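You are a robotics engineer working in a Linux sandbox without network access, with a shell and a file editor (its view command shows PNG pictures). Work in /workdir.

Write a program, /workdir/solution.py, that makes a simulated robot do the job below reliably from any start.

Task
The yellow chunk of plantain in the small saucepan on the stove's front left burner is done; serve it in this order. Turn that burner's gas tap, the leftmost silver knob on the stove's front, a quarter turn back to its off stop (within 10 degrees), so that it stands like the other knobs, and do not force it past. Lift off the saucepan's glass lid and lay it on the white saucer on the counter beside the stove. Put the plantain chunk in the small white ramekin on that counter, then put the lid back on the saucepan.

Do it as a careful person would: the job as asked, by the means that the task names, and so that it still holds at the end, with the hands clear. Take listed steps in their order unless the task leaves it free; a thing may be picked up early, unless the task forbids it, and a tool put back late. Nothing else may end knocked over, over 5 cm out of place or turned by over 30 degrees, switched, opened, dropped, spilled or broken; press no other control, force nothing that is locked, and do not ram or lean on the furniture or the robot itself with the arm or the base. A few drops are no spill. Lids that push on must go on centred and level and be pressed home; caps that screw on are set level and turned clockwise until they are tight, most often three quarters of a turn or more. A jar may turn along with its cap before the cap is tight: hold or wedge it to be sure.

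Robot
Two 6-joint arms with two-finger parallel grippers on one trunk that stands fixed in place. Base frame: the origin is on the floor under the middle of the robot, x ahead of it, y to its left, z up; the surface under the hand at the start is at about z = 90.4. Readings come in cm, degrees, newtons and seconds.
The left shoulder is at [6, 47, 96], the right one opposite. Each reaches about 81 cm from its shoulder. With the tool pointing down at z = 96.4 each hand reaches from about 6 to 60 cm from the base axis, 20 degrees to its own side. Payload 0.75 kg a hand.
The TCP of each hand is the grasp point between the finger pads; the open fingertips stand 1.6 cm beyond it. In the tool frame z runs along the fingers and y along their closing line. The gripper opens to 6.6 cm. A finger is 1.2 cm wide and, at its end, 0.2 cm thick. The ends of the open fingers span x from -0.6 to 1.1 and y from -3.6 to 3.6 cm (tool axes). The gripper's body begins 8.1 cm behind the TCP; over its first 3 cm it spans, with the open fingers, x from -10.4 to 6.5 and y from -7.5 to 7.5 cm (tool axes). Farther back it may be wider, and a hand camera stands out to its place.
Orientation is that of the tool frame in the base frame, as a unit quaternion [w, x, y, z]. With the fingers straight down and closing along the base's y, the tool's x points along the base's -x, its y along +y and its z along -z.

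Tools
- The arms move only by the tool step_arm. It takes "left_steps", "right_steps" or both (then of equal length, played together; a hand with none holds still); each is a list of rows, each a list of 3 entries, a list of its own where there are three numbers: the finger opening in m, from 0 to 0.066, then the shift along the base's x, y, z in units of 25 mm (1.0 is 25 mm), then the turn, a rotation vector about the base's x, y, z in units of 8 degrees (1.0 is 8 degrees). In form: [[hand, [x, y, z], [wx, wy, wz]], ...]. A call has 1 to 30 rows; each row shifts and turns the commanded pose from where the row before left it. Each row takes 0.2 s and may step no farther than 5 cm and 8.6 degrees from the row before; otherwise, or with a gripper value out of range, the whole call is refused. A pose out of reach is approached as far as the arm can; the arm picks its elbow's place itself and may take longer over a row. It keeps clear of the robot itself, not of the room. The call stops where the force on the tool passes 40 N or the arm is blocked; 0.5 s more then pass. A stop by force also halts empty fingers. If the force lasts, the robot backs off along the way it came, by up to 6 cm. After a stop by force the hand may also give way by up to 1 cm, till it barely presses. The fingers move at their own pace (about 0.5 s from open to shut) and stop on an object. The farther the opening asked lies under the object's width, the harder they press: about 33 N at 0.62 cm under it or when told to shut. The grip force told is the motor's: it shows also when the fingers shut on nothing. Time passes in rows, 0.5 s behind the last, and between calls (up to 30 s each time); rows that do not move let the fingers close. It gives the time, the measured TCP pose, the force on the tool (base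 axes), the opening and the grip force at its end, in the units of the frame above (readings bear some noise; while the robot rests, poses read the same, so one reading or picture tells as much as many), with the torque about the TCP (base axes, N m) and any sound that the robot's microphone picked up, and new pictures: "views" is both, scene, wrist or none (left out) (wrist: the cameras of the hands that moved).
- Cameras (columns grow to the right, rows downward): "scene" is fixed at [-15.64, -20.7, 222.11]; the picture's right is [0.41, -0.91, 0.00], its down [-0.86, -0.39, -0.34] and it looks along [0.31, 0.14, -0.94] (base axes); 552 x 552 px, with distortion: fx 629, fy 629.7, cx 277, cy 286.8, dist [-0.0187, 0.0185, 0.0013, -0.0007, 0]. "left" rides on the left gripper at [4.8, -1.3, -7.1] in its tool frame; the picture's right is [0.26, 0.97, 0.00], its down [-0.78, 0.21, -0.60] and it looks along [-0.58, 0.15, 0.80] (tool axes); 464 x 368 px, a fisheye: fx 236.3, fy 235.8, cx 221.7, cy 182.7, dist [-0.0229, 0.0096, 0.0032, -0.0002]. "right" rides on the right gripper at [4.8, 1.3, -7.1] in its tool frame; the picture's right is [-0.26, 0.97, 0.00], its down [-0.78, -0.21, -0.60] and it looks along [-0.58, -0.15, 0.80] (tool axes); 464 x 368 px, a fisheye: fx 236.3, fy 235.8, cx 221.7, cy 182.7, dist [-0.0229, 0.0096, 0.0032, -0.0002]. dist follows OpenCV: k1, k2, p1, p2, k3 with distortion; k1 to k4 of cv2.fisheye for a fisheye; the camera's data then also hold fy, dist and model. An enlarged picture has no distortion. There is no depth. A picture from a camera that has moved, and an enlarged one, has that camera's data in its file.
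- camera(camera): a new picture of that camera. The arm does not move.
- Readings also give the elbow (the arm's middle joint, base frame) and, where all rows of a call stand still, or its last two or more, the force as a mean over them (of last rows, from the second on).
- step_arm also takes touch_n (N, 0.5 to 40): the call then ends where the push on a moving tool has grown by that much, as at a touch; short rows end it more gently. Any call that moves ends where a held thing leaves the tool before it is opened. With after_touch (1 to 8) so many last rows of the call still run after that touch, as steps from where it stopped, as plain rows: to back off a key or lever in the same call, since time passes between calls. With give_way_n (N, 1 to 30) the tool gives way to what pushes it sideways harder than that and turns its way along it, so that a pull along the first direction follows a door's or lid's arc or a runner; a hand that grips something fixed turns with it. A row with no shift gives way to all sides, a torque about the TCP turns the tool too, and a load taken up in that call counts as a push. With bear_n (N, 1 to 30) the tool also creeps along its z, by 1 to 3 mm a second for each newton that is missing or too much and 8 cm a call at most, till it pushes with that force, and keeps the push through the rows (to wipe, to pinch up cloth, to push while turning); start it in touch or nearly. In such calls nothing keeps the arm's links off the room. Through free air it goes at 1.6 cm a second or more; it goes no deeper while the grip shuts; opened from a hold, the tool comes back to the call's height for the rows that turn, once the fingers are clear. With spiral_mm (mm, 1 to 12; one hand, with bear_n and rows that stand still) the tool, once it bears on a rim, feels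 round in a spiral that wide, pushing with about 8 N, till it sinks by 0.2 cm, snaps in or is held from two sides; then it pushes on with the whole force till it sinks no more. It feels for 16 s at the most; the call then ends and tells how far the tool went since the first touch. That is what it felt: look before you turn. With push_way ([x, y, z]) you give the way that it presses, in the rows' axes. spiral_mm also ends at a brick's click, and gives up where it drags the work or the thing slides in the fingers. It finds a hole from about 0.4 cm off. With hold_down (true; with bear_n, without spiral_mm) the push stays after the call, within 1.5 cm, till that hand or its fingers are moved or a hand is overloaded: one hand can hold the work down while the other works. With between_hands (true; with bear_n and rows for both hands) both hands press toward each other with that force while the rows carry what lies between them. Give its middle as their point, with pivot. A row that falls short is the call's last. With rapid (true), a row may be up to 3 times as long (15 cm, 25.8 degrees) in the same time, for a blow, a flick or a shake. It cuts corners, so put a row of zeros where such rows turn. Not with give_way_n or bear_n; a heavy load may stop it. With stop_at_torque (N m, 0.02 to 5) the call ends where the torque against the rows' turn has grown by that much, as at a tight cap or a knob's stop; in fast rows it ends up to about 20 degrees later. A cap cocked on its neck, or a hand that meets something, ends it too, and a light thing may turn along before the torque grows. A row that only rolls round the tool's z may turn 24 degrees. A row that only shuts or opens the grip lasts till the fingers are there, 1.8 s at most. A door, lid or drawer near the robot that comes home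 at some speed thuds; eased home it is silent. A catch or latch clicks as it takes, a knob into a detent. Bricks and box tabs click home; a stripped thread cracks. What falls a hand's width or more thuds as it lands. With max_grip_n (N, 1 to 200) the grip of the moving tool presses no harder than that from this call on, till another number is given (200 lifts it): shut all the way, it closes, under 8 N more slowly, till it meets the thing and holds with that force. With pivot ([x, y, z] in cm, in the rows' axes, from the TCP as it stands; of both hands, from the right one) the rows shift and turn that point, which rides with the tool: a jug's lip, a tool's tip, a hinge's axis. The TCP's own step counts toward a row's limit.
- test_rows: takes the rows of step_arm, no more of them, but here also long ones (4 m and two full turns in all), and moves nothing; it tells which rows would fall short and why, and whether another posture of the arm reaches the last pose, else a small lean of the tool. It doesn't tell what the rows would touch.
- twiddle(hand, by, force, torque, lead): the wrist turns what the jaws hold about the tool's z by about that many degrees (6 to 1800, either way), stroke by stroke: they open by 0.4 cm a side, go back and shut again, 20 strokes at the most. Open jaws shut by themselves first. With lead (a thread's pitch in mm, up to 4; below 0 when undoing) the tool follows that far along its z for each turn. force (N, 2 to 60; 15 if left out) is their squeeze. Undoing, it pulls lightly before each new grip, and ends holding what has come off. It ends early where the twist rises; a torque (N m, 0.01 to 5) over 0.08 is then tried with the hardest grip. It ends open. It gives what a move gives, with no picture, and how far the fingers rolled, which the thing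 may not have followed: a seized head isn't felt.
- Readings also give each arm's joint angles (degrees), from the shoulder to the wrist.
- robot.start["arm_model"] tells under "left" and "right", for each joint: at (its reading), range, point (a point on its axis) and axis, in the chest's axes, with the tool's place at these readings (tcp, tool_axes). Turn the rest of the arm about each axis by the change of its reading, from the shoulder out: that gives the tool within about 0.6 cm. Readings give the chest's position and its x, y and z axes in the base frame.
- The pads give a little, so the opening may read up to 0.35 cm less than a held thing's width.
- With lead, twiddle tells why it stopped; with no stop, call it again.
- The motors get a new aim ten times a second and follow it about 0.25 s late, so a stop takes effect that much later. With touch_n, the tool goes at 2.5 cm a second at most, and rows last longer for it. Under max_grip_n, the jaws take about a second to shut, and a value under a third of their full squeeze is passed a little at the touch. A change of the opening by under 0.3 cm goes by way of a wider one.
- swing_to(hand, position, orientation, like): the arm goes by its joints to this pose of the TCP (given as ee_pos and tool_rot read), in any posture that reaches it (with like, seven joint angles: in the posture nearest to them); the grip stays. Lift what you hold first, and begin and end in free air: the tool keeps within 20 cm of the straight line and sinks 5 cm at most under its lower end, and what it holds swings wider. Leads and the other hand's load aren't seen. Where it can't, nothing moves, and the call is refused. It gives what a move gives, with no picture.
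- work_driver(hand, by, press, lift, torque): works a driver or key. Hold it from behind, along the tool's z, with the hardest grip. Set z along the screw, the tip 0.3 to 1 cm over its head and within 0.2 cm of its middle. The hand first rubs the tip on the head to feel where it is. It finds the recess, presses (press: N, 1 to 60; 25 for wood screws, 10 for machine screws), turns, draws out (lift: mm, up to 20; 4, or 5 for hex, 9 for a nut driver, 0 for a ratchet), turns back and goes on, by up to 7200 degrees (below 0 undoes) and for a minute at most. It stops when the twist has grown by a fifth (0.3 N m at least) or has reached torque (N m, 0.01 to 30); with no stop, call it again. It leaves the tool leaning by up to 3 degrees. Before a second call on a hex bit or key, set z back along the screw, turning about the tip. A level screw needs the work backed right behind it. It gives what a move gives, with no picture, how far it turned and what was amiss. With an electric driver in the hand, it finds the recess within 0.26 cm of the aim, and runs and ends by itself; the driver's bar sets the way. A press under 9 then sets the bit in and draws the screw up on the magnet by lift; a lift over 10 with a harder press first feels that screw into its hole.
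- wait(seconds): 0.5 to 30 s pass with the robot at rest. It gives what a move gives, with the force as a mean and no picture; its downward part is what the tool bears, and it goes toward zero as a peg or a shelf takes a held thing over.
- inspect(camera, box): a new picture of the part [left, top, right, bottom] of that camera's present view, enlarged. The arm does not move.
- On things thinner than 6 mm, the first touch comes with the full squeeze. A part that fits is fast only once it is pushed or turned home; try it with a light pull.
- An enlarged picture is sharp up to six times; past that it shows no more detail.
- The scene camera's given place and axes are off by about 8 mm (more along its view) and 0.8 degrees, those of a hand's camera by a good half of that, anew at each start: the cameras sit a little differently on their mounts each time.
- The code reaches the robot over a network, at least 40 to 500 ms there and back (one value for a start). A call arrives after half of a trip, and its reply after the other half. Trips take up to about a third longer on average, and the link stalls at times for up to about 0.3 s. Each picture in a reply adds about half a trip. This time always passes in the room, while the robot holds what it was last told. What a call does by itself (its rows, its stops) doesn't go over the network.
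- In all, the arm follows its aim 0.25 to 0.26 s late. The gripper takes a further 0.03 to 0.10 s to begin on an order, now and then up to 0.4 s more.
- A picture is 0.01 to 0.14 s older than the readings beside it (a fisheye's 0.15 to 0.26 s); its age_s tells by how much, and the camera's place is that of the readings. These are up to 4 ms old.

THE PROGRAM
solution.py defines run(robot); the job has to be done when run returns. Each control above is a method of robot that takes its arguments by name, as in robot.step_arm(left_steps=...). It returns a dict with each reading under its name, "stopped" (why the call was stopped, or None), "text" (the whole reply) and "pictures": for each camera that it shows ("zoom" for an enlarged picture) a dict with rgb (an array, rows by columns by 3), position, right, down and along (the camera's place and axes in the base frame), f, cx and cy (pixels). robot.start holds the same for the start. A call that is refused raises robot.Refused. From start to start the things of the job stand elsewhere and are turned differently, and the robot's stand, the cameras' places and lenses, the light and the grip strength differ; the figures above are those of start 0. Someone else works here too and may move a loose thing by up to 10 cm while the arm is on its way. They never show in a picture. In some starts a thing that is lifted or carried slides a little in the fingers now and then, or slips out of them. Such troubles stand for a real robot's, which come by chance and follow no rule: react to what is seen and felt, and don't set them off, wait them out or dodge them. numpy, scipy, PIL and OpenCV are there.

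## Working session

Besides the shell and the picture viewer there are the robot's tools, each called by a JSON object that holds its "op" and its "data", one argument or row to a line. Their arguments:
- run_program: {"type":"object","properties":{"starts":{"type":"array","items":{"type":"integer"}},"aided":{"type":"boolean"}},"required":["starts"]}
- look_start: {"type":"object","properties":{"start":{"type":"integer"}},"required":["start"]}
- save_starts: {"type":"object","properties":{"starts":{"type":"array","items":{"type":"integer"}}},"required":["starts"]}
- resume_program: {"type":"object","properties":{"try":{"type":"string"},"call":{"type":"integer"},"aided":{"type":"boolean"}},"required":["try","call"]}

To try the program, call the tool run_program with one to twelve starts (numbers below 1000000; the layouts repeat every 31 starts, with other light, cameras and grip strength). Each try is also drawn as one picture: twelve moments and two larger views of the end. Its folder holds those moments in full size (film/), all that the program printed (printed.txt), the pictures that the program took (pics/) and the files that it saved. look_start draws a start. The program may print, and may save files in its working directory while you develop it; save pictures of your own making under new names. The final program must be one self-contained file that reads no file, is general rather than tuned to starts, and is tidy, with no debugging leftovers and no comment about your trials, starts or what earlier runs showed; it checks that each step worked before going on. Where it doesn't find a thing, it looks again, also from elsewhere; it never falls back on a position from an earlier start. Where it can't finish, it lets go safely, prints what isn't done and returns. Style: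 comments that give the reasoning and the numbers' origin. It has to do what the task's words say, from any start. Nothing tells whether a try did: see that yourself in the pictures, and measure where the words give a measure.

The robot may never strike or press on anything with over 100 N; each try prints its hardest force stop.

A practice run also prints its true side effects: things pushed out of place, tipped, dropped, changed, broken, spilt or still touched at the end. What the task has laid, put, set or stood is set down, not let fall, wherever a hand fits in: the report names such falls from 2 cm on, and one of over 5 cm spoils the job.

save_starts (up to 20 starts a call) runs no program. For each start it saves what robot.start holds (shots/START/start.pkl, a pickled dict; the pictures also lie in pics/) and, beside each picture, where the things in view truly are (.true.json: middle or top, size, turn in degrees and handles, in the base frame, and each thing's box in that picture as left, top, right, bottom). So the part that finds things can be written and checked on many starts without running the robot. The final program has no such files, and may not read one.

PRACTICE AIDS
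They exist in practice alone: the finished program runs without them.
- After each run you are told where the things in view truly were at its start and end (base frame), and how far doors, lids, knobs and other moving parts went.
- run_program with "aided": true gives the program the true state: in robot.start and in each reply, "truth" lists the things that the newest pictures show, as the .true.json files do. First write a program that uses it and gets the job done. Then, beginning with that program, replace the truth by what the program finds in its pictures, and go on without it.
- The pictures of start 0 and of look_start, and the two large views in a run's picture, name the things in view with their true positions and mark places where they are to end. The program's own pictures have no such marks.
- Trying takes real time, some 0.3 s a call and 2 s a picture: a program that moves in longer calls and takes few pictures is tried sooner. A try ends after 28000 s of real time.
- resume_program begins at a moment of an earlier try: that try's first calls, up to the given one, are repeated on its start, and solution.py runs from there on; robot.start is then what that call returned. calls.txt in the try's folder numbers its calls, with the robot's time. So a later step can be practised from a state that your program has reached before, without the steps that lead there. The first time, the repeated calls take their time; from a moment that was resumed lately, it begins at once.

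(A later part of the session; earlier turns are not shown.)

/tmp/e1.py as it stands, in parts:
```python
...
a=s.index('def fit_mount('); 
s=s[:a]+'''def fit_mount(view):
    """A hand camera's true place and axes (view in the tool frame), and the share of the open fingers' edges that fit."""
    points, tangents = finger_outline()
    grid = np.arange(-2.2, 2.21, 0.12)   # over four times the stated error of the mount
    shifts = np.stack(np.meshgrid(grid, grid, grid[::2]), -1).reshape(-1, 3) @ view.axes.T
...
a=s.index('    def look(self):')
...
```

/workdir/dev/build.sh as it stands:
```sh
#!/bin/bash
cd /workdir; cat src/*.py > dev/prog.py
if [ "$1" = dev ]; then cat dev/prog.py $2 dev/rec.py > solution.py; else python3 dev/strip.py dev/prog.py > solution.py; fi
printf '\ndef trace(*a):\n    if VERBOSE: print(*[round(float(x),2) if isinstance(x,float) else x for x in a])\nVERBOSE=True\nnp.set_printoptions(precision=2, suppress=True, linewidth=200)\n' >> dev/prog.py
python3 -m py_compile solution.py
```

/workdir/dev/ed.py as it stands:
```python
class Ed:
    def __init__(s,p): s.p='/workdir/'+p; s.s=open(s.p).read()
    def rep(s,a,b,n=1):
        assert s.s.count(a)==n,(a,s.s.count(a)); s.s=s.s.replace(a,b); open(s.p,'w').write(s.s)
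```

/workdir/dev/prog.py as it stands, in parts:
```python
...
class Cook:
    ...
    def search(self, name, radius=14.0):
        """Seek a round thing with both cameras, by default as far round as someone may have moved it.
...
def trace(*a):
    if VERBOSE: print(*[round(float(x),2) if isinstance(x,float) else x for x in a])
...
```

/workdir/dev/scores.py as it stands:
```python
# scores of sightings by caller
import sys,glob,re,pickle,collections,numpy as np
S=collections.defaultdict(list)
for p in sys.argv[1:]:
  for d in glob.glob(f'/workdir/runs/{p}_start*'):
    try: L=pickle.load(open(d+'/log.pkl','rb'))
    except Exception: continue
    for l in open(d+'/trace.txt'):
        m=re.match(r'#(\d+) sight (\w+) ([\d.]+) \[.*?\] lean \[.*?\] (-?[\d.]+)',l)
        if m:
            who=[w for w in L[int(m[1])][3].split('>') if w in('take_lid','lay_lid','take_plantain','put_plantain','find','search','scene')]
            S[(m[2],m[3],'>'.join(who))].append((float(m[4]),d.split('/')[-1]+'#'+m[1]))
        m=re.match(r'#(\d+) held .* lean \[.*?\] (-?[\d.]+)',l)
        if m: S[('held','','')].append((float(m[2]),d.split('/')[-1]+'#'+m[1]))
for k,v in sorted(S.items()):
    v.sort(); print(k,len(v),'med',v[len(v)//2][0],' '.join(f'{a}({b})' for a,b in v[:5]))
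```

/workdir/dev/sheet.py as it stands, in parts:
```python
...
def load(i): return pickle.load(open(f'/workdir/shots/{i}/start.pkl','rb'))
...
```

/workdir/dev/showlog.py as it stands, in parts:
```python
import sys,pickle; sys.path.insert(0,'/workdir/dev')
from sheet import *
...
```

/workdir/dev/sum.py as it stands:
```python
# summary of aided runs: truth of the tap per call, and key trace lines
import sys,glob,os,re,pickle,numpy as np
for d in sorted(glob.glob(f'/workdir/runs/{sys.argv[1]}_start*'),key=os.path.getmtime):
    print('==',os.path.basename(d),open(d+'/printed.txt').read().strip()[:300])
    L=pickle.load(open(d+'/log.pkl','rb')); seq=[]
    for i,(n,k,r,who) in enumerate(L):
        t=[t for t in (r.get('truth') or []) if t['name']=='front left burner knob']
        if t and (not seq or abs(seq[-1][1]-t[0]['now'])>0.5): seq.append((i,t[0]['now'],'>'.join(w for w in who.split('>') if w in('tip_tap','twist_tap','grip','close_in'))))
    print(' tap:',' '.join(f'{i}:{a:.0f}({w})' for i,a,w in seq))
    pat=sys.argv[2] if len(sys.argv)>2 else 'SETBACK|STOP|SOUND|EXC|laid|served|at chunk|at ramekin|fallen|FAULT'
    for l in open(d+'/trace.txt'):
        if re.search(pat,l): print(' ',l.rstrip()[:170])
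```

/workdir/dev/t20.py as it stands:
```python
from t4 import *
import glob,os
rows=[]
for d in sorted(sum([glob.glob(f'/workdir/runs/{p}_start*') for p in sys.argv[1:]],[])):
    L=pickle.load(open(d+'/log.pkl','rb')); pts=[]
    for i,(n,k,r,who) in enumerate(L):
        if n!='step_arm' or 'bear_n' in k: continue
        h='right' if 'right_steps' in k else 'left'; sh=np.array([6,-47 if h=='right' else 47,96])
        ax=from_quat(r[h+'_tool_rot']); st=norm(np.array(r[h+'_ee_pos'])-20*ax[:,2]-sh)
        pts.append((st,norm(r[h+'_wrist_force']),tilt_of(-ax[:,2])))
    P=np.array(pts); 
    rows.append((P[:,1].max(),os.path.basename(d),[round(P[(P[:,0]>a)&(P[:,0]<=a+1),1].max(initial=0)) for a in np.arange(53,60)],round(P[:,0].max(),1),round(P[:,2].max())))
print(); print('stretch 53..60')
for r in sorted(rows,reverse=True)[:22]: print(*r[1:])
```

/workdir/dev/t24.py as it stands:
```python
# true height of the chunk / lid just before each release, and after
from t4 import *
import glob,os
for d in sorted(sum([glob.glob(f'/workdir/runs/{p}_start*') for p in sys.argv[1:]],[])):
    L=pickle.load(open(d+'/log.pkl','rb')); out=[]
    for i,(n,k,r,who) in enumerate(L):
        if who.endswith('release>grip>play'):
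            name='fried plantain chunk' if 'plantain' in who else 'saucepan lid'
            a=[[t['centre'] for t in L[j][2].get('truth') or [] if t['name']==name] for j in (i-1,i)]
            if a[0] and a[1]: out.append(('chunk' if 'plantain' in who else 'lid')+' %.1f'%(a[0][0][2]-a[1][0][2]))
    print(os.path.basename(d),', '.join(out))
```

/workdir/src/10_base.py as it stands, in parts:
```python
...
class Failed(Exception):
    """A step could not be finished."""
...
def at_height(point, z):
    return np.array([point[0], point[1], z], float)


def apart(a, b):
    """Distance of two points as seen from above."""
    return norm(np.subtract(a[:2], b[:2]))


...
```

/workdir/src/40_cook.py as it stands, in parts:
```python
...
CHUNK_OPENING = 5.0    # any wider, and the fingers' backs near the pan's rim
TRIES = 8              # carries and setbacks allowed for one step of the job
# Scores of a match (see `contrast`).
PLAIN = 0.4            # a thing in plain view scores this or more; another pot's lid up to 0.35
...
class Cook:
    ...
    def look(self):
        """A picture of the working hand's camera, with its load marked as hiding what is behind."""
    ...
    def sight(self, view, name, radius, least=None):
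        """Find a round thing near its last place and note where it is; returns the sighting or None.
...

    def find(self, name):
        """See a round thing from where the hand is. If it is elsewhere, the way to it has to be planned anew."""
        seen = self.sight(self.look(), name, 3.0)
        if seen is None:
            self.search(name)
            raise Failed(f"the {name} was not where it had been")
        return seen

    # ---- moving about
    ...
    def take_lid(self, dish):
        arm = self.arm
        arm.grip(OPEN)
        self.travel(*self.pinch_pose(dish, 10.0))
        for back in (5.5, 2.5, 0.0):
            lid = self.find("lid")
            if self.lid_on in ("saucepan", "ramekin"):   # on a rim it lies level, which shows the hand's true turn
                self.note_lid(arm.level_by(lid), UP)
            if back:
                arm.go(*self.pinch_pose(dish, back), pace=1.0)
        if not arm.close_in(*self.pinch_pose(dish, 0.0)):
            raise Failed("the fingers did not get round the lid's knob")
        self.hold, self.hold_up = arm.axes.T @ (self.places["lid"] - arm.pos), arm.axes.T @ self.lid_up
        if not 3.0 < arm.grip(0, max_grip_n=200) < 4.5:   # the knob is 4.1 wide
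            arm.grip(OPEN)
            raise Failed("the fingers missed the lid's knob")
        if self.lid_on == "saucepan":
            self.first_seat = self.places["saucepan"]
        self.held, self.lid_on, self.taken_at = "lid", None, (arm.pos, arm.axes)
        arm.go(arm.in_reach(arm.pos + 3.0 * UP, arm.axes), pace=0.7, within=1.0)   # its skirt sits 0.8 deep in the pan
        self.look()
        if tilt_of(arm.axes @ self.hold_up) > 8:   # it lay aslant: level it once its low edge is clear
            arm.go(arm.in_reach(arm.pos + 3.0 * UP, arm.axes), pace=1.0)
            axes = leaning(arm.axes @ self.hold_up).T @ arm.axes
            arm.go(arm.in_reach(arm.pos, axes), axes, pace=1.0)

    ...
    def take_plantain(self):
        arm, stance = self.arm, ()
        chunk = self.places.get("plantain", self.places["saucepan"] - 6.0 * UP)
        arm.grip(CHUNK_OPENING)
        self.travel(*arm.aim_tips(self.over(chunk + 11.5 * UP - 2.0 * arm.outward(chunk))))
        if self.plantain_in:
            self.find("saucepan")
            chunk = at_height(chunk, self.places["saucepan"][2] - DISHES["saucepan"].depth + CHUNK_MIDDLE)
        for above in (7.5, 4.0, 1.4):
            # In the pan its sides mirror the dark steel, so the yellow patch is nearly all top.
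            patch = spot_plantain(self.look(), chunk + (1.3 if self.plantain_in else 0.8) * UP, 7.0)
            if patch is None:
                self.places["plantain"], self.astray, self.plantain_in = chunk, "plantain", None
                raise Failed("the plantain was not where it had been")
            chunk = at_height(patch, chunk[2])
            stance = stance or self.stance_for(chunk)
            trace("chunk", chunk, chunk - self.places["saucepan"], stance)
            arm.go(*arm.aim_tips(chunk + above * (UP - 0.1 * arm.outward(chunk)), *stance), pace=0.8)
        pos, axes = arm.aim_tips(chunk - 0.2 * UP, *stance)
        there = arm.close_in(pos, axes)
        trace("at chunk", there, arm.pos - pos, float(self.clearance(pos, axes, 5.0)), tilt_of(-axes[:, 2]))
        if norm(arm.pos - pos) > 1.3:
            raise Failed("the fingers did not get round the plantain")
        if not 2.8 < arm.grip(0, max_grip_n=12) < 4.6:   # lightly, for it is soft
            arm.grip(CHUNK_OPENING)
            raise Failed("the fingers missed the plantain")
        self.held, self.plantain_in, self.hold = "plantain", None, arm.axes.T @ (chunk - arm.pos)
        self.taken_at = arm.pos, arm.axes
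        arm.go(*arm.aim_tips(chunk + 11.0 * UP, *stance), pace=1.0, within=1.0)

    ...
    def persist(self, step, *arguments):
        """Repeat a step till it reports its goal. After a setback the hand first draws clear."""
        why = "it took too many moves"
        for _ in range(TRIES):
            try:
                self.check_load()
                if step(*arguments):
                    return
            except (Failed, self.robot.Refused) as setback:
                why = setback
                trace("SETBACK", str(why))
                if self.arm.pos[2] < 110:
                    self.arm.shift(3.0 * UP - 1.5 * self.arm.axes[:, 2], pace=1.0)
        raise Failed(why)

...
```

```bash
cd /workdir; python3 dev/sum.py 029 'SETBACK|STOP|SOUND|EXC|laid saucepan|fallen'; cd dev; python3 t24.py 029; python3 t20.py 029
```

```text
== 029_start131 
 tap: 0:90() 16:16(tip_tap) 29:16(twist_tap>grip) 30:-0(twist_tap)
  #145 laid saucepan [-0.19  0.29  0.06] [-0.28 -0.56]
== 029_start134 
 tap: 0:90() 15:19(tip_tap) 28:20(twist_tap>grip) 29:-0(twist_tap)
  #140 laid saucepan [-0.08  0.04  0.07] [0.24 0.07]
== 029_start132 
 tap: 0:90() 15:37(tip_tap) 28:35(twist_tap>grip) 29:-0(twist_tap)
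  #144 laid saucepan [-0.04 -0.26  0.08] [-0.26  0.15]
== 029_start124 
 tap: 0:90() 16:15(tip_tap) 17:15(tip_tap) 29:14(twist_tap>grip) 30:-0(twist_tap)
  #146 laid saucepan [-0.05  0.01  0.1 ] [-0.13  0.09]
== 029_start125 
 tap: 0:90() 15:40(tip_tap) 28:35(twist_tap>grip) 29:-0(twist_tap)
  #143 laid saucepan [-0.09 -0.16  0.07] [0.06 0.11]
== 029_start130 
 tap: 0:90() 15:15(tip_tap) 16:15(tip_tap) 30:16(twist_tap>grip) 31:-0(twist_tap)
  #222 laid saucepan [0.06 0.1  0.19] [-0.62 -0.19]
== 029_start127 
 tap: 0:90() 15:24(tip_tap) 30:-0(twist_tap)
  #220 laid saucepan [-0.13 -0.02  0.08] [-0.13  0.3 ]
== 029_start135 
 tap: 0:90() 17:15(tip_tap) 32:-0(twist_tap)
  #223 laid saucepan [-0.27  0.12  0.16] [-0.19 -0.21]
== 029_start159 
 tap: 0:90() 16:25(tip_tap) 17:21(tip_tap) 31:-0(twist_tap)
  #225 laid saucepan [ 0.1  -0.02  0.06] [-0.67 -0.2 ]
== 029_start129 
 tap: 0:90() 15:32(tip_tap) 30:-0(twist_tap)
  #225 laid saucepan [-0.02  0.06  0.05] [-0.59  0.03]
== 029_start126 
 tap: 0:90() 16:37(tip_tap) 17:35(tip_tap) 30:35(twist_tap>grip) 31:-0(twist_tap)
  #222 laid saucepan [0.1  0.05 0.1 ] [-0.33  0.32]
== 029_start184 
 tap: 0:90() 21:16(tip_tap) 35:-0(twist_tap)
  #230 laid saucepan [-0.1   0.24  0.06] [-0.29 -0.08]
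029_start124 lid 0.0, chunk 0.3, lid 0.1
029_start125 lid 0.2, chunk 0.6, lid 0.3
029_start126 lid 0.0, lid 0.3, chunk 0.2, lid 0.3, lid 0.0
029_start127 lid 0.0, lid 0.3, chunk 0.6, lid 0.2, lid 0.3
029_start129 lid 0.0, lid 0.0, chunk 1.3, lid 0.3, lid 0.1
029_start130 lid 0.0, lid 0.0, chunk 0.4, lid 0.2, lid 0.1
029_start131 lid 0.0, chunk 0.5, lid 0.1
029_start132 lid 0.0, chunk 0.5, lid 0.2
029_start134 lid 0.3, chunk 0.6, lid 0.4
029_start135 lid 0.0, lid 0.1, chunk 1.0, lid 0.2, lid 0.1
029_start159 lid 0.0, lid 0.0, chunk 1.2, lid 0.1, lid 0.0
029_start184 lid 0.0, lid 0.0, chunk 1.5, lid 0.0, lid 0.0

stretch 53..60
029_start184 [22, 27, 29, 29, 33, 35, 36] 59.6 44
029_start135 [21, 26, 26, 31, 34, 32, 35] 59.0 43
029_start159 [22, 28, 27, 30, 34, 32, 34] 59.1 45
029_start129 [30, 29, 28, 33, 34, 33, 0] 59.0 49
029_start130 [29, 23, 33, 33, 29, 11, 0] 58.2 43
029_start124 [0, 26, 29, 30, 32, 0, 0] 57.8 42
029_start126 [27, 26, 27, 31, 31, 0, 0] 57.8 48
029_start127 [28, 27, 24, 31, 29, 28, 0] 58.3 43
029_start125 [22, 26, 30, 31, 28, 0, 0] 57.4 50
029_start131 [0, 26, 24, 29, 31, 0, 0] 58.0 41
029_start132 [22, 26, 28, 30, 30, 0, 0] 57.9 51
029_start134 [23, 8, 24, 28, 26, 0, 0] 57.1 44
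```

```bash
cd /workdir; cat dev/t20.py; head -22 runs/029_start184/trace.txt | cut -c1-200; echo; head -14 runs/029_start135/trace.txt | cut -c1-200; grep -h "mount" runs/029_*/trace.txt | awk '{print $3,$NF}' | tr '\n' ' '; cd dev; python3 scores.py 029 | tail -20
```

```text
from t4 import *
import glob,os
rows=[]
for d in sorted(sum([glob.glob(f'/workdir/runs/{p}_start*') for p in sys.argv[1:]],[])):
    L=pickle.load(open(d+'/log.pkl','rb')); pts=[]
    for i,(n,k,r,who) in enumerate(L):
        if n!='step_arm' or 'bear_n' in k: continue
        h='right' if 'right_steps' in k else 'left'; sh=np.array([6,-47 if h=='right' else 47,96])
        ax=from_quat(r[h+'_tool_rot']); st=norm(np.array(r[h+'_ee_pos'])-20*ax[:,2]-sh)
        pts.append((st,norm(r[h+'_wrist_force']),tilt_of(-ax[:,2])))
    P=np.array(pts); 
    rows.append((P[:,1].max(),os.path.basename(d),[round(P[(P[:,0]>a)&(P[:,0]<=a+1),1].max(initial=0)) for a in np.arange(53,60)],round(P[:,0].max(),1),round(P[:,2].max())))
print(); print('stretch 53..60')
for r in sorted(rows,reverse=True)[:22]: print(*r[1:])
#0 mount right [0.11 0.33 0.18] [-0.21  0.28 -0.59] 0.65
#0 mount left [-0.24  0.59  0.88] [ 0.3   0.04 -0.63] 1.00
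#1 sight lid 18.00 [ 52.64 -20.62 104.96] lean [0.94 1.32] 0.39 moved [ 4.63 10.39  0.01]
#1 sight lid 18.00 [ 52.61 -21.87 104.96] lean [-1.05  0.37] 0.14 moved [4.6  9.14 0.01]
#1 sight lid 18.00 [ 51.23 -20.83 104.95] lean [-0.75  0.43] 0.14 moved [ 3.22 10.18  0.  ]
#1 sight lid 18.00 [ 53.37 -19.87 104.95] lean [1.07 1.03] 0.10 moved [ 5.36 11.14  0.  ]
#1 sight lid 18.00 [ 51.54 -19.65 104.95] lean [-0.55 -0.65] 0.09 moved [ 3.53 11.36 -0.  ]
#5 sight lid 18.00 [ 52.63 -20.63 104.96] lean [1.03 1.19] 0.32 moved [ 4.62 10.38  0.01]
#5 sight lid 18.00 [ 51.19 -20.83 104.95] lean [-0.43  0.21] 0.12 moved [ 3.18 10.18  0.  ]
#5 sight lid 18.00 [ 52.68 -21.84 104.96] lean [-0.91  0.43] 0.10 moved [4.67 9.17 0.01]
#5 sight lid 18.00 [ 51.55 -19.65 104.94] lean [-1.12 -0.61] 0.05 moved [ 3.54 11.36 -0.01]
#5 sight lid 18.00 [ 35.09 -25.18 104.95] lean [ 0.24 -0.81] 0.05 moved [-12.92   5.83  -0.  ]
#6 mount right [0.13 0.36 0.22] [-0.4   0.15 -0.44] 0.86
#6 sight lid 18.00 [ 54.1  -22.14 104.67] lean [ 1.77 -2.18] 0.51 moved [ 6.09  8.87 -0.28]
#11 tap [ 39.06 -18.26  84.68  -2.     0.05   5.23  88.6 ] 1.53 4 3
#13 tap [ 39.31 -18.39  84.82  -0.22  -0.19   0.08  88.68] 1.15 4 6
#16 tap [ 39.37 -18.32  84.95   0.15   0.17   0.51  88.69] 1.37 4 5
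#18 tap [ 39.45 -18.35  84.97   0.06   0.04   0.2   88.46] 1.35 3 5
#26 tap [ 39.38 -18.38  84.94   0.08  -0.04  -0.6   15.99] 1.23 3 3
#30 tap [ 39.32 -18.37  84.97  -0.2   -1.3    0.27  15.84] 1.55 4 2
#32 tap [ 39.4  -18.39  85.05  -0.1   -1.1    0.22  16.04] 1.62 4 4
#33 there True [ 0.03 -0.1  -0.02] 3.36

#0 mount right [-1.63  0.63 -1.84] [ 2.49  0.36 -1.22] 0.57
#0 mount left [-0.75  0.31  1.3 ] [-0.04 -0.23 -0.31] 0.97
#1 sight lid 18.00 [ 43.1  -19.04 104.95] lean [-0.19 -0.18] 0.59 moved [-4.91 11.96 -0.  ]
#6 mount right [ 0.72  0.07 -0.53] [ 0.39  0.23 -0.13] 0.76
#6 tap [ 27.66 -17.29  84.09  -2.27  -2.03   2.79  89.25] 1.74 4 3
#8 mount right [ 0.74  0.08 -0.49] [ 0.23  0.23 -0.04] 0.97
#8 tap [ 27.9  -17.64  84.29  -0.62  -0.17   0.12  88.54] 1.26 3 6
#11 tap [ 27.96 -17.58  84.42   0.02   0.22   0.5   88.82] 1.33 3 4
#14 tap [ 27.96 -17.62  84.4    0.16  -0.05   0.26  88.58] 1.37 4 2
#22 tap [ 28.03 -17.21  84.76  -0.73  -0.55  -0.21  15.53] 2.26 3 3
#26 tap [ 28.09 -17.57  84.3    0.59  -0.83  -0.71  14.73] 2.18 3 3
#29 tap [ 28.03 -17.64  84.37  -0.29   0.33  -0.03  15.09] 1.19 3 5
#30 there True [-0.01 -0.02  0.13] 3.41
#33 twist 1.09
right 0.46 left 0.99 right 0.82 right 0.99 right 0.58 left 0.97 right 0.99 right 0.76 left 1.00 right 0.83 right 1.00 right 0.51 left 0.90 right 0.76 right 0.96 right 0.85 left 1.00 right 0.93 right 0.58 left 0.99 right 0.78 right 0.99 right 0.57 left 0.97 right 0.67 right 0.96 right 0.72 left 0.99 right 0.92 right 0.88 left 0.97 right 0.57 left 0.97 right 0.76 right 0.97 right 0.82 left 1.00 right 0.93 right 0.65 left 1.00 right 0.86 ('held', '', '') 190 med 0.38 0.17(029_start135#96) 0.19(029_start135#106) 0.2(029_start127#175) 0.21(029_start135#179) 0.23(029_start135#177)
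('lid', '18.00', 'search') 1 med 0.51 0.51(029_start184#6)
('lid', '18.00', 'search>scene') 21 med 0.45 0.05(029_start184#5) 0.05(029_start184#5) 0.09(029_start184#1) 0.1(029_start184#1) 0.1(029_start184#5)
('lid', '3.00', 'lay_lid') 38 med 0.51 0.36(029_start159#225) 0.41(029_start135#223) 0.42(029_start129#190) 0.42(029_start129#225) 0.42(029_start135#113)
('lid', '3.00', 'take_lid>find') 114 med 0.49 0.33(029_start130#91) 0.35(029_start184#95) 0.36(029_start159#90) 0.37(029_start129#90) 0.39(029_start135#90)
('ramekin', '0.80', 'lay_lid') 28 med 0.43 0.31(029_start184#72) 0.32(029_start127#175) 0.33(029_start135#177) 0.33(029_start135#66) 0.36(029_start129#67)
('ramekin', '0.80', 'put_plantain') 24 med 0.51 0.36(029_start125#100) 0.4(029_start135#139) 0.42(029_start134#98) 0.45(029_start125#98) 0.45(029_start135#137)
('ramekin', '28.00', 'search>scene') 12 med 0.65 0.44(029_start130#43) 0.46(029_start184#47) 0.58(029_start125#41) 0.58(029_start129#42) 0.64(029_start127#42)
('ramekin', '3.00', 'lay_lid>find') 14 med 0.52 0.47(029_start159#63) 0.48(029_start130#63) 0.48(029_start135#173) 0.49(029_start129#63) 0.49(029_start135#64)
('ramekin', '3.00', 'put_plantain') 12 med 0.57 0.44(029_start135#148) 0.5(029_start124#111) 0.52(029_start127#146) 0.53(029_start125#108) 0.55(029_start184#155)
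('ramekin', '3.00', 'put_plantain>find') 12 med 0.5 0.42(029_start125#96) 0.44(029_start135#135) 0.44(029_start159#136) 0.46(029_start131#97) 0.46(029_start134#94)
('saucepan', '0.80', 'lay_lid') 24 med 0.44 0.3(029_start126#213) 0.35(029_start135#214) 0.38(029_start132#135) 0.38(029_start184#221) 0.4(029_start126#211)
('saucepan', '3.00', 'lay_lid>find') 12 med 0.49 0.43(029_start132#131) 0.43(029_start184#217) 0.44(029_start159#212) 0.45(029_start135#210) 0.47(029_start124#133)
('saucepan', '3.00', 'take_plantain>find') 12 med 0.63 0.58(029_start130#122) 0.6(029_start129#122) 0.6(029_start135#120) 0.62(029_start126#118) 0.62(029_start134#79)
('saucer', '0.80', 'lay_lid') 24 med 0.44 0.33(029_start134#64) 0.35(029_start135#104) 0.36(029_start126#102) 0.38(029_start125#64) 0.39(029_start124#65)
('saucer', '28.00', 'search>scene') 12 med 0.66 0.51(029_start159#42) 0.54(029_start129#41) 0.55(029_start132#40) 0.57(029_start184#46) 0.58(029_start130#42)
('saucer', '3.00', 'lay_lid>find') 12 med 0.51 0.42(029_start135#100) 0.48(029_start129#101) 0.5(029_start124#61) 0.5(029_start131#61) 0.51(029_start126#98)
```

```bash
cd /workdir; python3 - <<'EOF'
import glob,re,numpy as np
rows=[]
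for f in glob.glob('runs/02[789]_start*/trace.txt')+glob.glob('runs/023_start*/trace.txt'):
    for l in open(f):
        m=re.match(r'#(\d+) sight (\w+) 3.00 .*\] ([\d.]+) moved \[(.*)\]',l)
        if m:
            o=np.array(m[4].split(),float); rows.append((np.hypot(*o[:2]),o[2],m[2],m[3],f.split('/')[1],m[1]))
for r in sorted(rows,reverse=True)[:8]: print(r)
print()
for r in sorted(rows,key=lambda r:-abs(r[1]))[:6]: print(r)
# scene shift
sh=[]
for f in glob.glob('runs/02[789]_start*/trace.txt'):
    T=open(f).read(); a=re.search(r'sight lid 18.00 \[(.*?)\]',T); b=re.findall(r'tap \[(.*?)\]',T)
    if a and b: sh.append(np.hypot(*(np.array(b[-1].split(),float)[:2]+[14.5,-3.4]-np.array(a[1].split(),float)[:2])))
print(np.round(sorted(sh),1))
EOF
```

```text
(np.float64(3.4970416068442765), np.float64(0.09), 'saucer', '0.46', '023_start25', '101')
(np.float64(2.8158480072617555), np.float64(0.64), 'ramekin', '0.59', '023_start50', '63')
(np.float64(2.519781736579579), np.float64(0.59), 'ramekin', '0.57', '023_start25', '64')
(np.float64(2.4796975622039072), np.float64(0.58), 'lid', '0.54', '023_start47', '49')
(np.float64(2.2580079716422614), np.float64(-0.19), 'ramekin', '0.49', '029_start184', '68')
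(np.float64(2.07171426601257), np.float64(0.53), 'saucer', '0.42', '023_start47', '101')
(np.float64(2.0494877408757537), np.float64(0.06), 'lid', '0.61', '029_start130', '49')
(np.float64(1.9225503894566716), np.float64(0.58), 'lid', '0.47', '023_start50', '49')

(np.float64(1.161808934377766), np.float64(1.24), 'lid', '0.49', '029_start135', '49')
(np.float64(0.6328506932918696), np.float64(0.92), 'ramekin', '0.52', '029_start159', '175')
(np.float64(1.6589454481688057), np.float64(-0.9), 'lid', '0.51', '027_start123', '48')
(np.float64(0.9808159868191383), np.float64(0.89), 'lid', '0.47', '029_start127', '47')
(np.float64(1.7095028517086481), np.float64(0.89), 'saucer', '0.43', '023_start50', '100')
(np.float64(1.6555965692160635), np.float64(-0.86), 'lid', '0.51', '028_start154', '46')
[0.4 0.7 0.9 0.9 1.  1.  1.1 1.2 1.2 1.5 1.6 1.6 1.7 1.8 1.8 1.9 1.9 2.
 2.  2.1 2.1 2.1 2.3 2.4 2.5 2.5 2.6 2.9 3. ]
```

```bash
cd /workdir; python3 - <<'EOF'
import glob,re,pickle,numpy as np
A=[[],[],[]]; C=[]
for f in glob.glob('runs/02[789]_start*/trace.txt')+glob.glob('runs/023_start*/trace.txt'):
    L=pickle.load(open(f.replace('trace.txt','log.pkl'),'rb')); k=0; prev=None
    for l in open(f):
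        m=re.match(r'#(\d+) sight lid 3.00 .*\] ([\d.]+) moved \[(.*)\]',l)
        if m and 'take_lid' in L[int(m[1])][3]:
            o=np.array(m[3].split(),float); A[k%3].append(np.hypot(*o[:2])); k+=1
        m=re.match(r'#(\d+) chunk \[(.*?)\]',l)
        if m:
            p=np.array(m[2].split(),float)
            if prev is not None: C.append(np.hypot(*(p-prev)[:2]))
            prev=p
for a in A+[C]: print(len(a),np.round(sorted(a)[-6:],2))
EOF
```

```text
103 [1.78 1.79 1.88 1.92 2.05 2.48]
103 [0.26 0.26 0.3  0.31 0.37 0.44]
103 [0.17 0.17 0.17 0.17 0.22 0.25]
64 [0.18 0.19 0.23 0.23 0.23 0.26]
```

```bash
cd /workdir; python3 - <<'EOF'
import sys; sys.path.insert(0,'/workdir/dev')
from ed import Ed
e=Ed('src/40_cook.py')
e.rep('''    def find(self, name):
        """See a round thing from where the hand is. If it is elsewhere, the way to it has to be planned anew."""
        seen = self.sight(self.look(), name, 3.0)
        if seen is None:
            self.search(name)
            raise Failed(f"the {name} was not where it had been")
        return seen
''','''    def find(self, name, leeway=6.0):
        """See a round thing from where the hand is. If it is over `leeway` off, the way to it has to be planned anew.

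        The errors of the scene camera and of the arm mostly add up to under 3 cm, and never to 6.
        """
        view, last = self.look(), self.places[name]
        seen = self.sight(view, name, 3.0) or self.sight(view, name, 6.0, PLAIN)
        if seen is None:
            self.search(name)
        if seen is None or apart(seen.pos, last) > leeway:
            raise Failed(f"the {name} was not where it had been")
        return seen
''')
e.rep('''        for back in (5.5, 2.5, 0.0):
            lid = self.find("lid")
''','''        for back, leeway in ((5.5, 6.0), (2.5, SIDESTEP), (0.0, SIDESTEP)):
            lid = self.find("lid", leeway)
''')
e.rep('''TRIES = 8 ''','''SIDESTEP = 1.5         # with the fingers close over a thing, a longer move sideways would knock it
TRIES = 8 ''')
e.rep('''            chunk = at_height(patch, chunk[2])
''','''            if stance and apart(patch, chunk) > SIDESTEP:
                self.places["plantain"] = at_height(patch, chunk[2])
                raise Failed("the plantain has been moved")
            chunk = at_height(patch, chunk[2])
''')
e.rep('''            except (Failed, self.robot.Refused) as setback:
''','''            except (Failed, self.robot.Refused, ValueError, cv2.error) as setback:   # the last two: a fit with nothing to go by
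''')
EOF
sed -n 1,60p dev/mkfault.py
```

```text
# usage: mkfault.py START:scenario ...   -> dev/fault.py
import sys,geo
M={}
for a in sys.argv[1:]:
    s,sc=a.split(':'); T=geo.truth(int(s)%31); T=T if isinstance(T,dict) else {t['name']:t for t in T}
    M[tuple(round(x) for x in T['saucer']['centre'][:2])]=sc.split(',')
open('fault.py','w').write('''
_M=%r
_S={}
def turn_off_tap(arm,guess):
    pivot,angle=find_tap(arm,guess)
    arm.go(*tap_pose(pivot,[BAR_DEPTH,0,0],back=12.0)); arm.go(at_height(arm.pos,112.0),slanted(25))
    return pivot
_ci=Cook.__init__
def _cinit(s,robot):
    _ci(s,robot); _S['cook']=s
    c=[t for t in robot.start['truth'] if t['name']=='saucer'][0]['centre']
    _S['todo']=list(min(_M.items(),key=lambda kv:apart(kv[0],c))[1]); trace('FAULTS',_S['todo'])
Cook.__init__=_cinit
_play=Arm.play
def _fplay(arm,shifts,turns,**o):
    c=_S['cook']; todo=_S['todo']
    if todo and c.held and not o and todo[0].startswith(c.held[:3]):
        # e.g. lid-saucepan-12 : the load goes when it is first that far (or as near) from that dish; up = height over it
        _,dish,how,d=todo[0].split('-'); d=float(d); path=arm.pos+np.cumsum(shifts,0); p=c.places[dish]
        m={'far':np.linalg.norm((path-p)[:,:2],axis=1)>d,'near':np.linalg.norm((path-p)[:,:2],axis=1)<d,'up':path[:,2]-p[2]>d}[how]
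        if m.any():
            k=int(m.argmax())+1; _play(arm,shifts[:k],turns[:k]); keep=arm.opening
            z=np.zeros((3,3)); arm.opening=min(arm.width+1.5,6.6); _play(arm,z,z); arm.opening=keep; _play(arm,z,z)
            trace('FAULT',todo.pop(0),arm.pos,[(t['name'],t['centre'],t.get('tilt')) for t in arm.robot.camera(camera='scene')['truth'] if t['name'] in('saucepan lid','fried plantain chunk')])
            return 'the held thing left the tool'
    return _play(arm,shifts,turns,**o)
Arm.play=_fplay
_travel=Cook.travel
def _moved(method,name):
    f=getattr(Cook,method)
    def g(c,*a):
        todo=_S['todo']
        if todo and todo[0].startswith('move-'+method):
            _,_,what,dx,dy=todo[0].split('/')[0].split('-')+todo[0].split('/')[1:]
            if what!='lid' or c.lid_on=='saucer':
                trace('FAULT',todo.pop(0))
                for n in (['lid','saucer'] if what=='lid' else [what]): c.places[n]=c.places[n]+[float(dx),float(dy),0]
        return f(c,*a)
    setattr(Cook,method,g)
for _m in ('lay_lid','put_plantain','take_lid','take_plantain'): _moved(_m,None)
_scene=Cook.scene
def _bscene(c):
    v=_scene(c)
    if 'blind' in _S['todo']: v.log[:]=4; v.smooth[:]=100; v.grey[:]=100
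    return v
Cook.scene=_bscene
def _giveup(method):
    f=getattr(Cook,method)
    def g(c,*a):
        if 'giveup-'+method in _S['todo']: raise Failed('injected')
        return f(c,*a)
    setattr(Cook,method,g)
for _m in ('lay_lid','put_plantain'): _giveup(_m)
''' % M)
```

```bash
cd /workdir; python3 - <<'EOF'
import sys; sys.path.insert(0,'/workdir/dev')
from ed import Ed
e=Ed('src/40_cook.py')
e.rep('''            except (Failed, self.robot.Refused, ValueError, cv2.error) as setback:   # the last two: a fit with nothing to go by
''','''            except (Failed, self.robot.Refused, ValueError, cv2.error) as setback:
''')
e.rep('''        """Repeat a step till it reports its goal. After a setback the hand first draws clear."""
''','''        """Repeat a step till it reports its goal. After a setback the hand first draws clear.

        A fit that breaks down on a picture with nothing to go by is a setback like any other.
        """
''')
EOF
cd dev; python3 mkfault.py 136:move-take_lid-lid/3/-4,move-put_plantain-ramekin/-3/4 137:move-lay_lid-saucer/4/3,move-take_plantain-saucepan/3/3 138:move-lay_lid-saucer/-6/7,move-put_plantain-ramekin/7/6,move-lay_lid-saucepan/-3/4; cd ..; dev/build.sh dev dev/fault.py; cat dev/strip.py
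```

```text
import ast,sys
src=open(sys.argv[1]).read(); tree=ast.parse(src); kill=set()
for n in ast.walk(tree):
    if isinstance(n,ast.Expr) and isinstance(n.value,ast.Call) and getattr(n.value.func,'id','')=='trace':
        kill|=set(range(n.lineno,n.end_lineno+1))
out=''.join(l for i,l in enumerate(src.splitlines(True),1) if i not in kill)
out=out.replace("        there = arm.close_in(pos, axes)\n","        arm.close_in(pos, axes)\n")
assert 'trace' not in out
sys.stdout.write(out)
```

{"op": "run_program", "data": {
  "starts": [136,137,138],
  "aided": true
}}

```text
start 136: the program ran to its end; ended at 170 s after 122 calls; force stops 0; side effects: none; picture: runs/030_start136/film.png
truly, at the start (base frame, cm): front left burner knob middle [28.1, -37.4, 85.4], turned to 90.0 degrees (shut 0.0, open 160.0); saucepan lid middle [43.5, -40.8, 103.0], turned -90.0 degrees; saucer middle [56.3, -7.4, 90.9], turned 100.0 degrees; fried plantain chunk middle [43.5, -40.8, 95.3], turned -90.0 degrees; ramekin middle [39.2, -8.5, 92.5], turned -120.0 degrees; saucepan middle [41.1, -46.7, 97.5], turned -112.0 degrees; spark button middle [28.5, -31.0, 85.1], slid to -0.0 (shut 0.0, open 0.4); back left burner knob middle [28.1, -44.9, 85.4], turned to 0.0 degrees (shut 0.0, open 160.0); oven knob middle [28.1, -55.0, 85.4], turned to 0.0 degrees (shut 0.0, open 210.0); tall pot lid middle [68.5, -41.8, 108.0], turned -90.0 degrees
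truly, at the end (base frame, cm): front left burner knob middle [28.1, -37.4, 85.4], turned to 90.0 degrees (shut 0.0, open 160.0); saucepan lid middle [43.4, -40.8, 103.0], turned -90.0 degrees; saucer middle [56.3, -7.4, 90.9], turned 101.0 degrees; fried plantain chunk middle [39.4, -8.3, 92.1], turned -49.0 degrees; ramekin middle [39.2, -8.5, 92.5], turned -120.0 degrees; saucepan middle [41.1, -46.7, 97.5], turned -112.0 degrees; spark button middle [28.5, -31.0, 85.1], slid to -0.0 (shut 0.0, open 0.4); back left burner knob middle [28.1, -44.9, 85.4], turned to 0.0 degrees (shut 0.0, open 160.0); oven knob middle [28.1, -55.0, 85.4], turned to 0.0 degrees (shut 0.0, open 210.0); tall pot lid middle [68.5, -41.8, 108.0], turned -90.0 degrees
truly, parts that move: front left burner knob turns from 0 (shut) to 160 (open) degrees: 90 at the start, 90 to 90 on the way, 90 at the end; spark button slides from 0 (shut) to 4 (open) mm: -0 at the start, -0 to -0 on the way, -0 at the end; back left burner knob turns from 0 (shut) to 160 (open) degrees: 0 at the start, 0 to 0 on the way, 0 at the end; oven knob turns from 0 (shut) to 210 (open) degrees: 0 at the start, 0 to 0 on the way, 0 at the end; back right burner knob turns from 0 (shut) to 160 (open) degrees: 0 at the start, 0 to 0 on the way, 0 at the end; front right burner knob turns from 0 (shut) to 160 (open) degrees: 0 at the start, 0 to 0 on the way, 0 at the end; oven door turns from 0 (shut) to 88 (open) degrees: -0 at the start, -0 to -0 on the way, -0 at the end

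start 137: the program ran to its end; ended at 341 s after 199 calls; force stops 0; side effects: none; picture: runs/030_start137/film.png
truly, at the start (base frame, cm): front left burner knob middle [28.1, -17.4, 85.4], turned to 90.0 degrees (shut 0.0, open 160.0); saucepan lid middle [43.5, -20.8, 103.0], turned -90.0 degrees; saucer middle [55.2, 8.6, 90.9], turned 98.0 degrees; fried plantain chunk middle [43.5, -20.8, 95.3], turned -90.0 degrees; ramekin middle [37.5, 3.7, 92.5], turned 105.0 degrees; saucepan middle [41.1, -26.7, 97.5], turned -112.0 degrees; stew pot lid middle [47.5, -49.0, 104.3], turned -90.0 degrees; back left burner knob middle [28.1, -24.9, 85.4], turned to 0.0 degrees (shut 0.0, open 160.0); oven knob middle [28.1, -35.0, 85.4], turned to 0.0 degrees (shut 0.0, open 210.0); stew pot middle [47.5, -49.0, 97.7], turned -30.0 degrees; gas valve middle [20.0, -60.8, 116.8], turned to -0.0 degrees (shut 0.0, open 90.0); back right burner knob middle [28.1, -44.8, 85.4], turned to 0.0 degrees (shut 0.0, open 160.0); spark button middle [28.5, -11.0, 85.1], slid to -0.0 (shut 0.0, open 0.4); front right burner knob middle [28.1, -52.6, 85.4], turned to 0.0 degrees (shut 0.0, open 160.0); tall pot lid middle [68.5, -21.8, 108.0], turned -90.0 degrees; tall pot middle [68.5, -21.8, 99.6], turned -70.0 degrees
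truly, at the end (base frame, cm): front left burner knob middle [28.1, -17.4, 85.4], turned to 90.0 degrees (shut 0.0, open 160.0); saucepan lid middle [43.5, -20.7, 103.0], turned -89.0 degrees; saucer middle [55.3, 8.7, 90.9], turned 98.0 degrees; fried plantain chunk middle [37.8, 4.0, 92.1], turned -66.0 degrees; ramekin middle [37.5, 3.7, 92.5], turned 105.0 degrees; saucepan middle [41.1, -26.7, 97.5], turned -112.0 degrees; stew pot lid middle [47.5, -49.0, 104.3], turned -90.0 degrees; back left burner knob middle [28.1, -24.9, 85.4], turned to 0.0 degrees (shut 0.0, open 160.0); oven knob middle [28.1, -35.0, 85.4], turned to 0.0 degrees (shut 0.0, open 210.0); gas valve middle [20.0, -60.8, 116.8], turned to -0.0 degrees (shut 0.0, open 90.0); stew pot middle [47.5, -49.0, 97.7], turned -30.0 degrees; back right burner knob middle [28.1, -44.8, 85.4], turned to 0.0 degrees (shut 0.0, open 160.0); spark button middle [28.5, -11.0, 85.1], slid to -0.0 (shut 0.0, open 0.4); tall pot lid middle [68.5, -21.8, 108.0], turned -90.0 degrees; front right burner knob middle [28.1, -52.6, 85.4], turned to 0.0 degrees (shut 0.0, open 160.0); tall pot middle [68.5, -21.8, 99.6], turned -70.0 degrees
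truly, parts that move: front left burner knob turns from 0 (shut) to 160 (open) degrees: 90 at the start, 90 to 90 on the way, 90 at the end; back left burner knob turns from 0 (shut) to 160 (open) degrees: 0 at the start, 0 to 0 on the way, 0 at the end; oven knob turns from 0 (shut) to 210 (open) degrees: 0 at the start, 0 to 0 on the way, 0 at the end; gas valve turns from 0 (shut) to 90 (open) degrees: -0 at the start, -0 to -0 on the way, -0 at the end; back right burner knob turns from 0 (shut) to 160 (open) degrees: 0 at the start, 0 to 0 on the way, 0 at the end; spark button slides from 0 (shut) to 4 (open) mm: -0 at the start, -0 to -0 on the way, -0 at the end; front right burner knob turns from 0 (shut) to 160 (open) degrees: 0 at the start, 0 to 0 on the way, 0 at the end; oven door turns from 0 (shut) to 88 (open) degrees: -0 at the start, -0 to -0 on the way, -0 at the end

start 138: the program ran to its end; ended at 197 s after 132 calls; force stops 0; side effects: none; picture: runs/030_start138/film.png
truly, at the start (base frame, cm): front left burner knob middle [28.1, -32.4, 85.4], turned to 90.0 degrees (shut 0.0, open 160.0); saucepan lid middle [43.5, -35.8, 103.0], turned -90.0 degrees; saucer middle [56.3, -4.2, 90.9], turned -92.0 degrees; fried plantain chunk middle [43.5, -35.8, 95.3], turned -90.0 degrees; ramekin middle [35.1, -12.1, 92.5], turned -21.0 degrees; saucepan middle [41.1, -41.7, 97.5], turned -112.0 degrees; stew pot lid middle [47.5, -64.0, 104.3], turned -90.0 degrees; back left burner knob middle [28.1, -39.9, 85.4], turned to 0.0 degrees (shut 0.0, open 160.0); oven knob middle [28.1, -50.0, 85.4], turned to 0.0 degrees (shut 0.0, open 210.0); stew pot middle [47.5, -64.0, 97.7], turned -30.0 degrees; back right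 burner knob middle [28.1, -59.8, 85.4], turned to 0.0 degrees (shut 0.0, open 160.0); spark button middle [28.5, -26.0, 85.1], slid to -0.0 (shut 0.0, open 0.4); tall pot lid middle [68.5, -36.8, 108.0], turned -90.0 degrees; front right burner knob middle [28.1, -67.6, 85.4], turned to 0.0 degrees (shut 0.0, open 160.0); tall pot middle [68.5, -36.8, 99.6], turned -70.0 degrees
truly, at the end (base frame, cm): front left burner knob middle [28.1, -32.4, 85.4], turned to 90.0 degrees (shut 0.0, open 160.0); saucepan lid middle [43.5, -35.7, 103.0], turned -90.0 degrees; saucer middle [56.3, -4.1, 90.9], turned -93.0 degrees; fried plantain chunk middle [35.0, -12.0, 92.1], turned -57.0 degrees; ramekin middle [35.1, -12.1, 92.5], turned -21.0 degrees; saucepan middle [41.1, -41.7, 97.5], turned -112.0 degrees; stew pot lid middle [47.5, -64.0, 104.3], turned -90.0 degrees; back left burner knob middle [28.1, -39.9, 85.4], turned to 0.0 degrees (shut 0.0, open 160.0); oven knob middle [28.1, -50.0, 85.4], turned to 0.0 degrees (shut 0.0, open 210.0); stew pot middle [47.5, -64.0, 97.7], turned -30.0 degrees; back right burner knob middle [28.1, -59.8, 85.4], turned to 0.0 degrees (shut 0.0, open 160.0); spark button middle [28.5, -26.0, 85.1], slid to -0.0 (shut 0.0, open 0.4); tall pot lid middle [68.5, -36.8, 108.0], turned -90.0 degrees; front right burner knob middle [28.1, -67.6, 85.4], turned to 0.0 degrees (shut 0.0, open 160.0); tall pot middle [68.5, -36.8, 99.6], turned -70.0 degrees
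truly, parts that move: front left burner knob turns from 0 (shut) to 160 (open) degrees: 90 at the start, 90 to 90 on the way, 90 at the end; back left burner knob turns from 0 (shut) to 160 (open) degrees: 0 at the start, 0 to 0 on the way, 0 at the end; oven knob turns from 0 (shut) to 210 (open) degrees: 0 at the start, 0 to 0 on the way, 0 at the end; back right burner knob turns from 0 (shut) to 160 (open) degrees: 0 at the start, 0 to 0 on the way, 0 at the end; spark button slides from 0 (shut) to 4 (open) mm: -0 at the start, -0 to -0 on the way, -0 at the end; front right burner knob turns from 0 (shut) to 160 (open) degrees: 0 at the start, 0 to 0 on the way, 0 at the end; oven door turns from 0 (shut) to 88 (open) degrees: -0 at the start, -0 to -0 on the way, -0 at the end
```

```bash
cd /workdir; python3 dev/sum.py 030 'SETBACK|STOP|SOUND|EXC|FAULT|6.00' | cut -c1-150; dev/build.sh; wc solution.py; awk 'length>120{print FILENAME":"FNR": "length}' src/*.py; python3 -m pyflakes solution.py 2>&1 | head; python3 - <<'EOF'
import ast,re,collections
src=open('/workdir/solution.py').read(); t=ast.parse(src)
names=collections.Counter(re.findall(r'[A-Za-z_]\w*',src))
for n in ast.walk(t):
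    if isinstance(n,(ast.FunctionDef,ast.ClassDef)):
        if names[n.name]<2: print('unused def',n.name)
        if isinstance(n,ast.FunctionDef):
            st={x.id for x in ast.walk(n) if isinstance(x,ast.Name) and isinstance(x.ctx,ast.Store)}|{a.arg for a in n.args.args}
            ld={x.id for x in ast.walk(n) if isinstance(x,ast.Name) and isinstance(x.ctx,ast.Load)}
            if st-ld-{'_','self'}: print(n.name,'unused',st-ld)
for n in t.body:
    if isinstance(n,ast.Assign):
        for x in ast.walk(n.targets[0]):
            if isinstance(x,ast.Name) and names[x.id]<2: print('unused const',x.id)
EOF
```

```text
== 030_start136 
 tap: 0:90()
  #0 FAULTS ['move-take_lid-lid/3/-4', 'move-put_plantain-ramekin/-3/4']
  #84 FAULT move-take_lid-lid/3/-4
  #89 sight lid 6.00 [56.41 -7.   96.21] lean [0.06 0.2 ] 0.54 moved [-2.83  3.98 -0.09]
== 030_start138 
 tap: 0:90()
  #0 FAULTS ['move-lay_lid-saucer/-6/7', 'move-put_plantain-ramekin/7/6', 'move-lay_lid-saucepan/-3/4']
  #27 FAULT move-lay_lid-saucer/-6/7
  #34 sight saucer 6.00 [46.88 -3.44 91.37] lean [-0.01  0.16] 0.01 moved [-2.99 -5.85 -0.35]
  #34 sight saucer 6.00 [43.48  2.5  93.07] lean [0.19 0.1 ] -0.05 moved [-6.39  0.09  1.35]
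  #34 sight saucer 6.00 [46.21  5.5  90.47] lean [-0.05 -0.05] -0.08 moved [-3.66  3.09 -1.25]
  #34 sight saucer 6.00 [49.61 -2.03 94.02] lean [ 0.72 -0.12] -0.14 moved [-0.26 -4.44  2.3 ]
  #34 sight saucer 6.00 [52.84 -2.27 92.93] lean [-0.4   0.89] -0.16 moved [ 2.98 -4.68  1.21]
  #39 SETBACK the saucer was not where it had been
  #73 FAULT move-put_plantain-ramekin/7/6
  #79 sight ramekin 6.00 [46.02 -6.74 95.79] lean [-0.15  0.07] 0.07 moved [ 3.93 -0.18  0.93]
  #79 sight ramekin 6.00 [37.33 -2.92 92.89] lean [-0.08  0.11] 0.06 moved [-4.76  3.64 -1.98]
  #79 sight ramekin 6.00 [37.12 -3.67 96.11] lean [-0.39 -0.27] 0.04 moved [-4.98  2.89  1.25]
  #79 sight ramekin 6.00 [37.35 -4.67 95.14] lean [ 0.02 -0.07] 0.01 moved [-4.74  1.89  0.28]
  #79 sight ramekin 6.00 [46.43 -0.68 95.75] lean [ 0.02 -0.02] -0.08 moved [4.34 5.89 0.89]
  #80 SETBACK the ramekin was not where it had been
  #109 FAULT move-lay_lid-saucepan/-3/4
  #117 sight saucepan 6.00 [ 43.32 -35.76 101.21] lean [-0.25  0.34] 0.57 moved [ 2.96 -4.04  0.05]
== 030_start137 
 tap: 0:90()
  #0 FAULTS ['move-lay_lid-saucer/4/3', 'move-take_plantain-saucepan/3/3']
  #28 FAULT move-lay_lid-saucer/4/3
  #73 sight saucer 6.00 [55.06  8.69 91.63] lean [-0.36  0.08] 0.45 moved [-4.88 -3.12 -0.1 ]
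  #88 FAULT move-take_plantain-saucepan/3/3
 1299  8276 64053 solution.py
src/10_base.py:197: 122
src/15_shapes.py:83: 127
src/15_shapes.py:107: 128
src/20_arm.py:174: 121
python3.13: No module named pyflakes
unused const AHEAD
```

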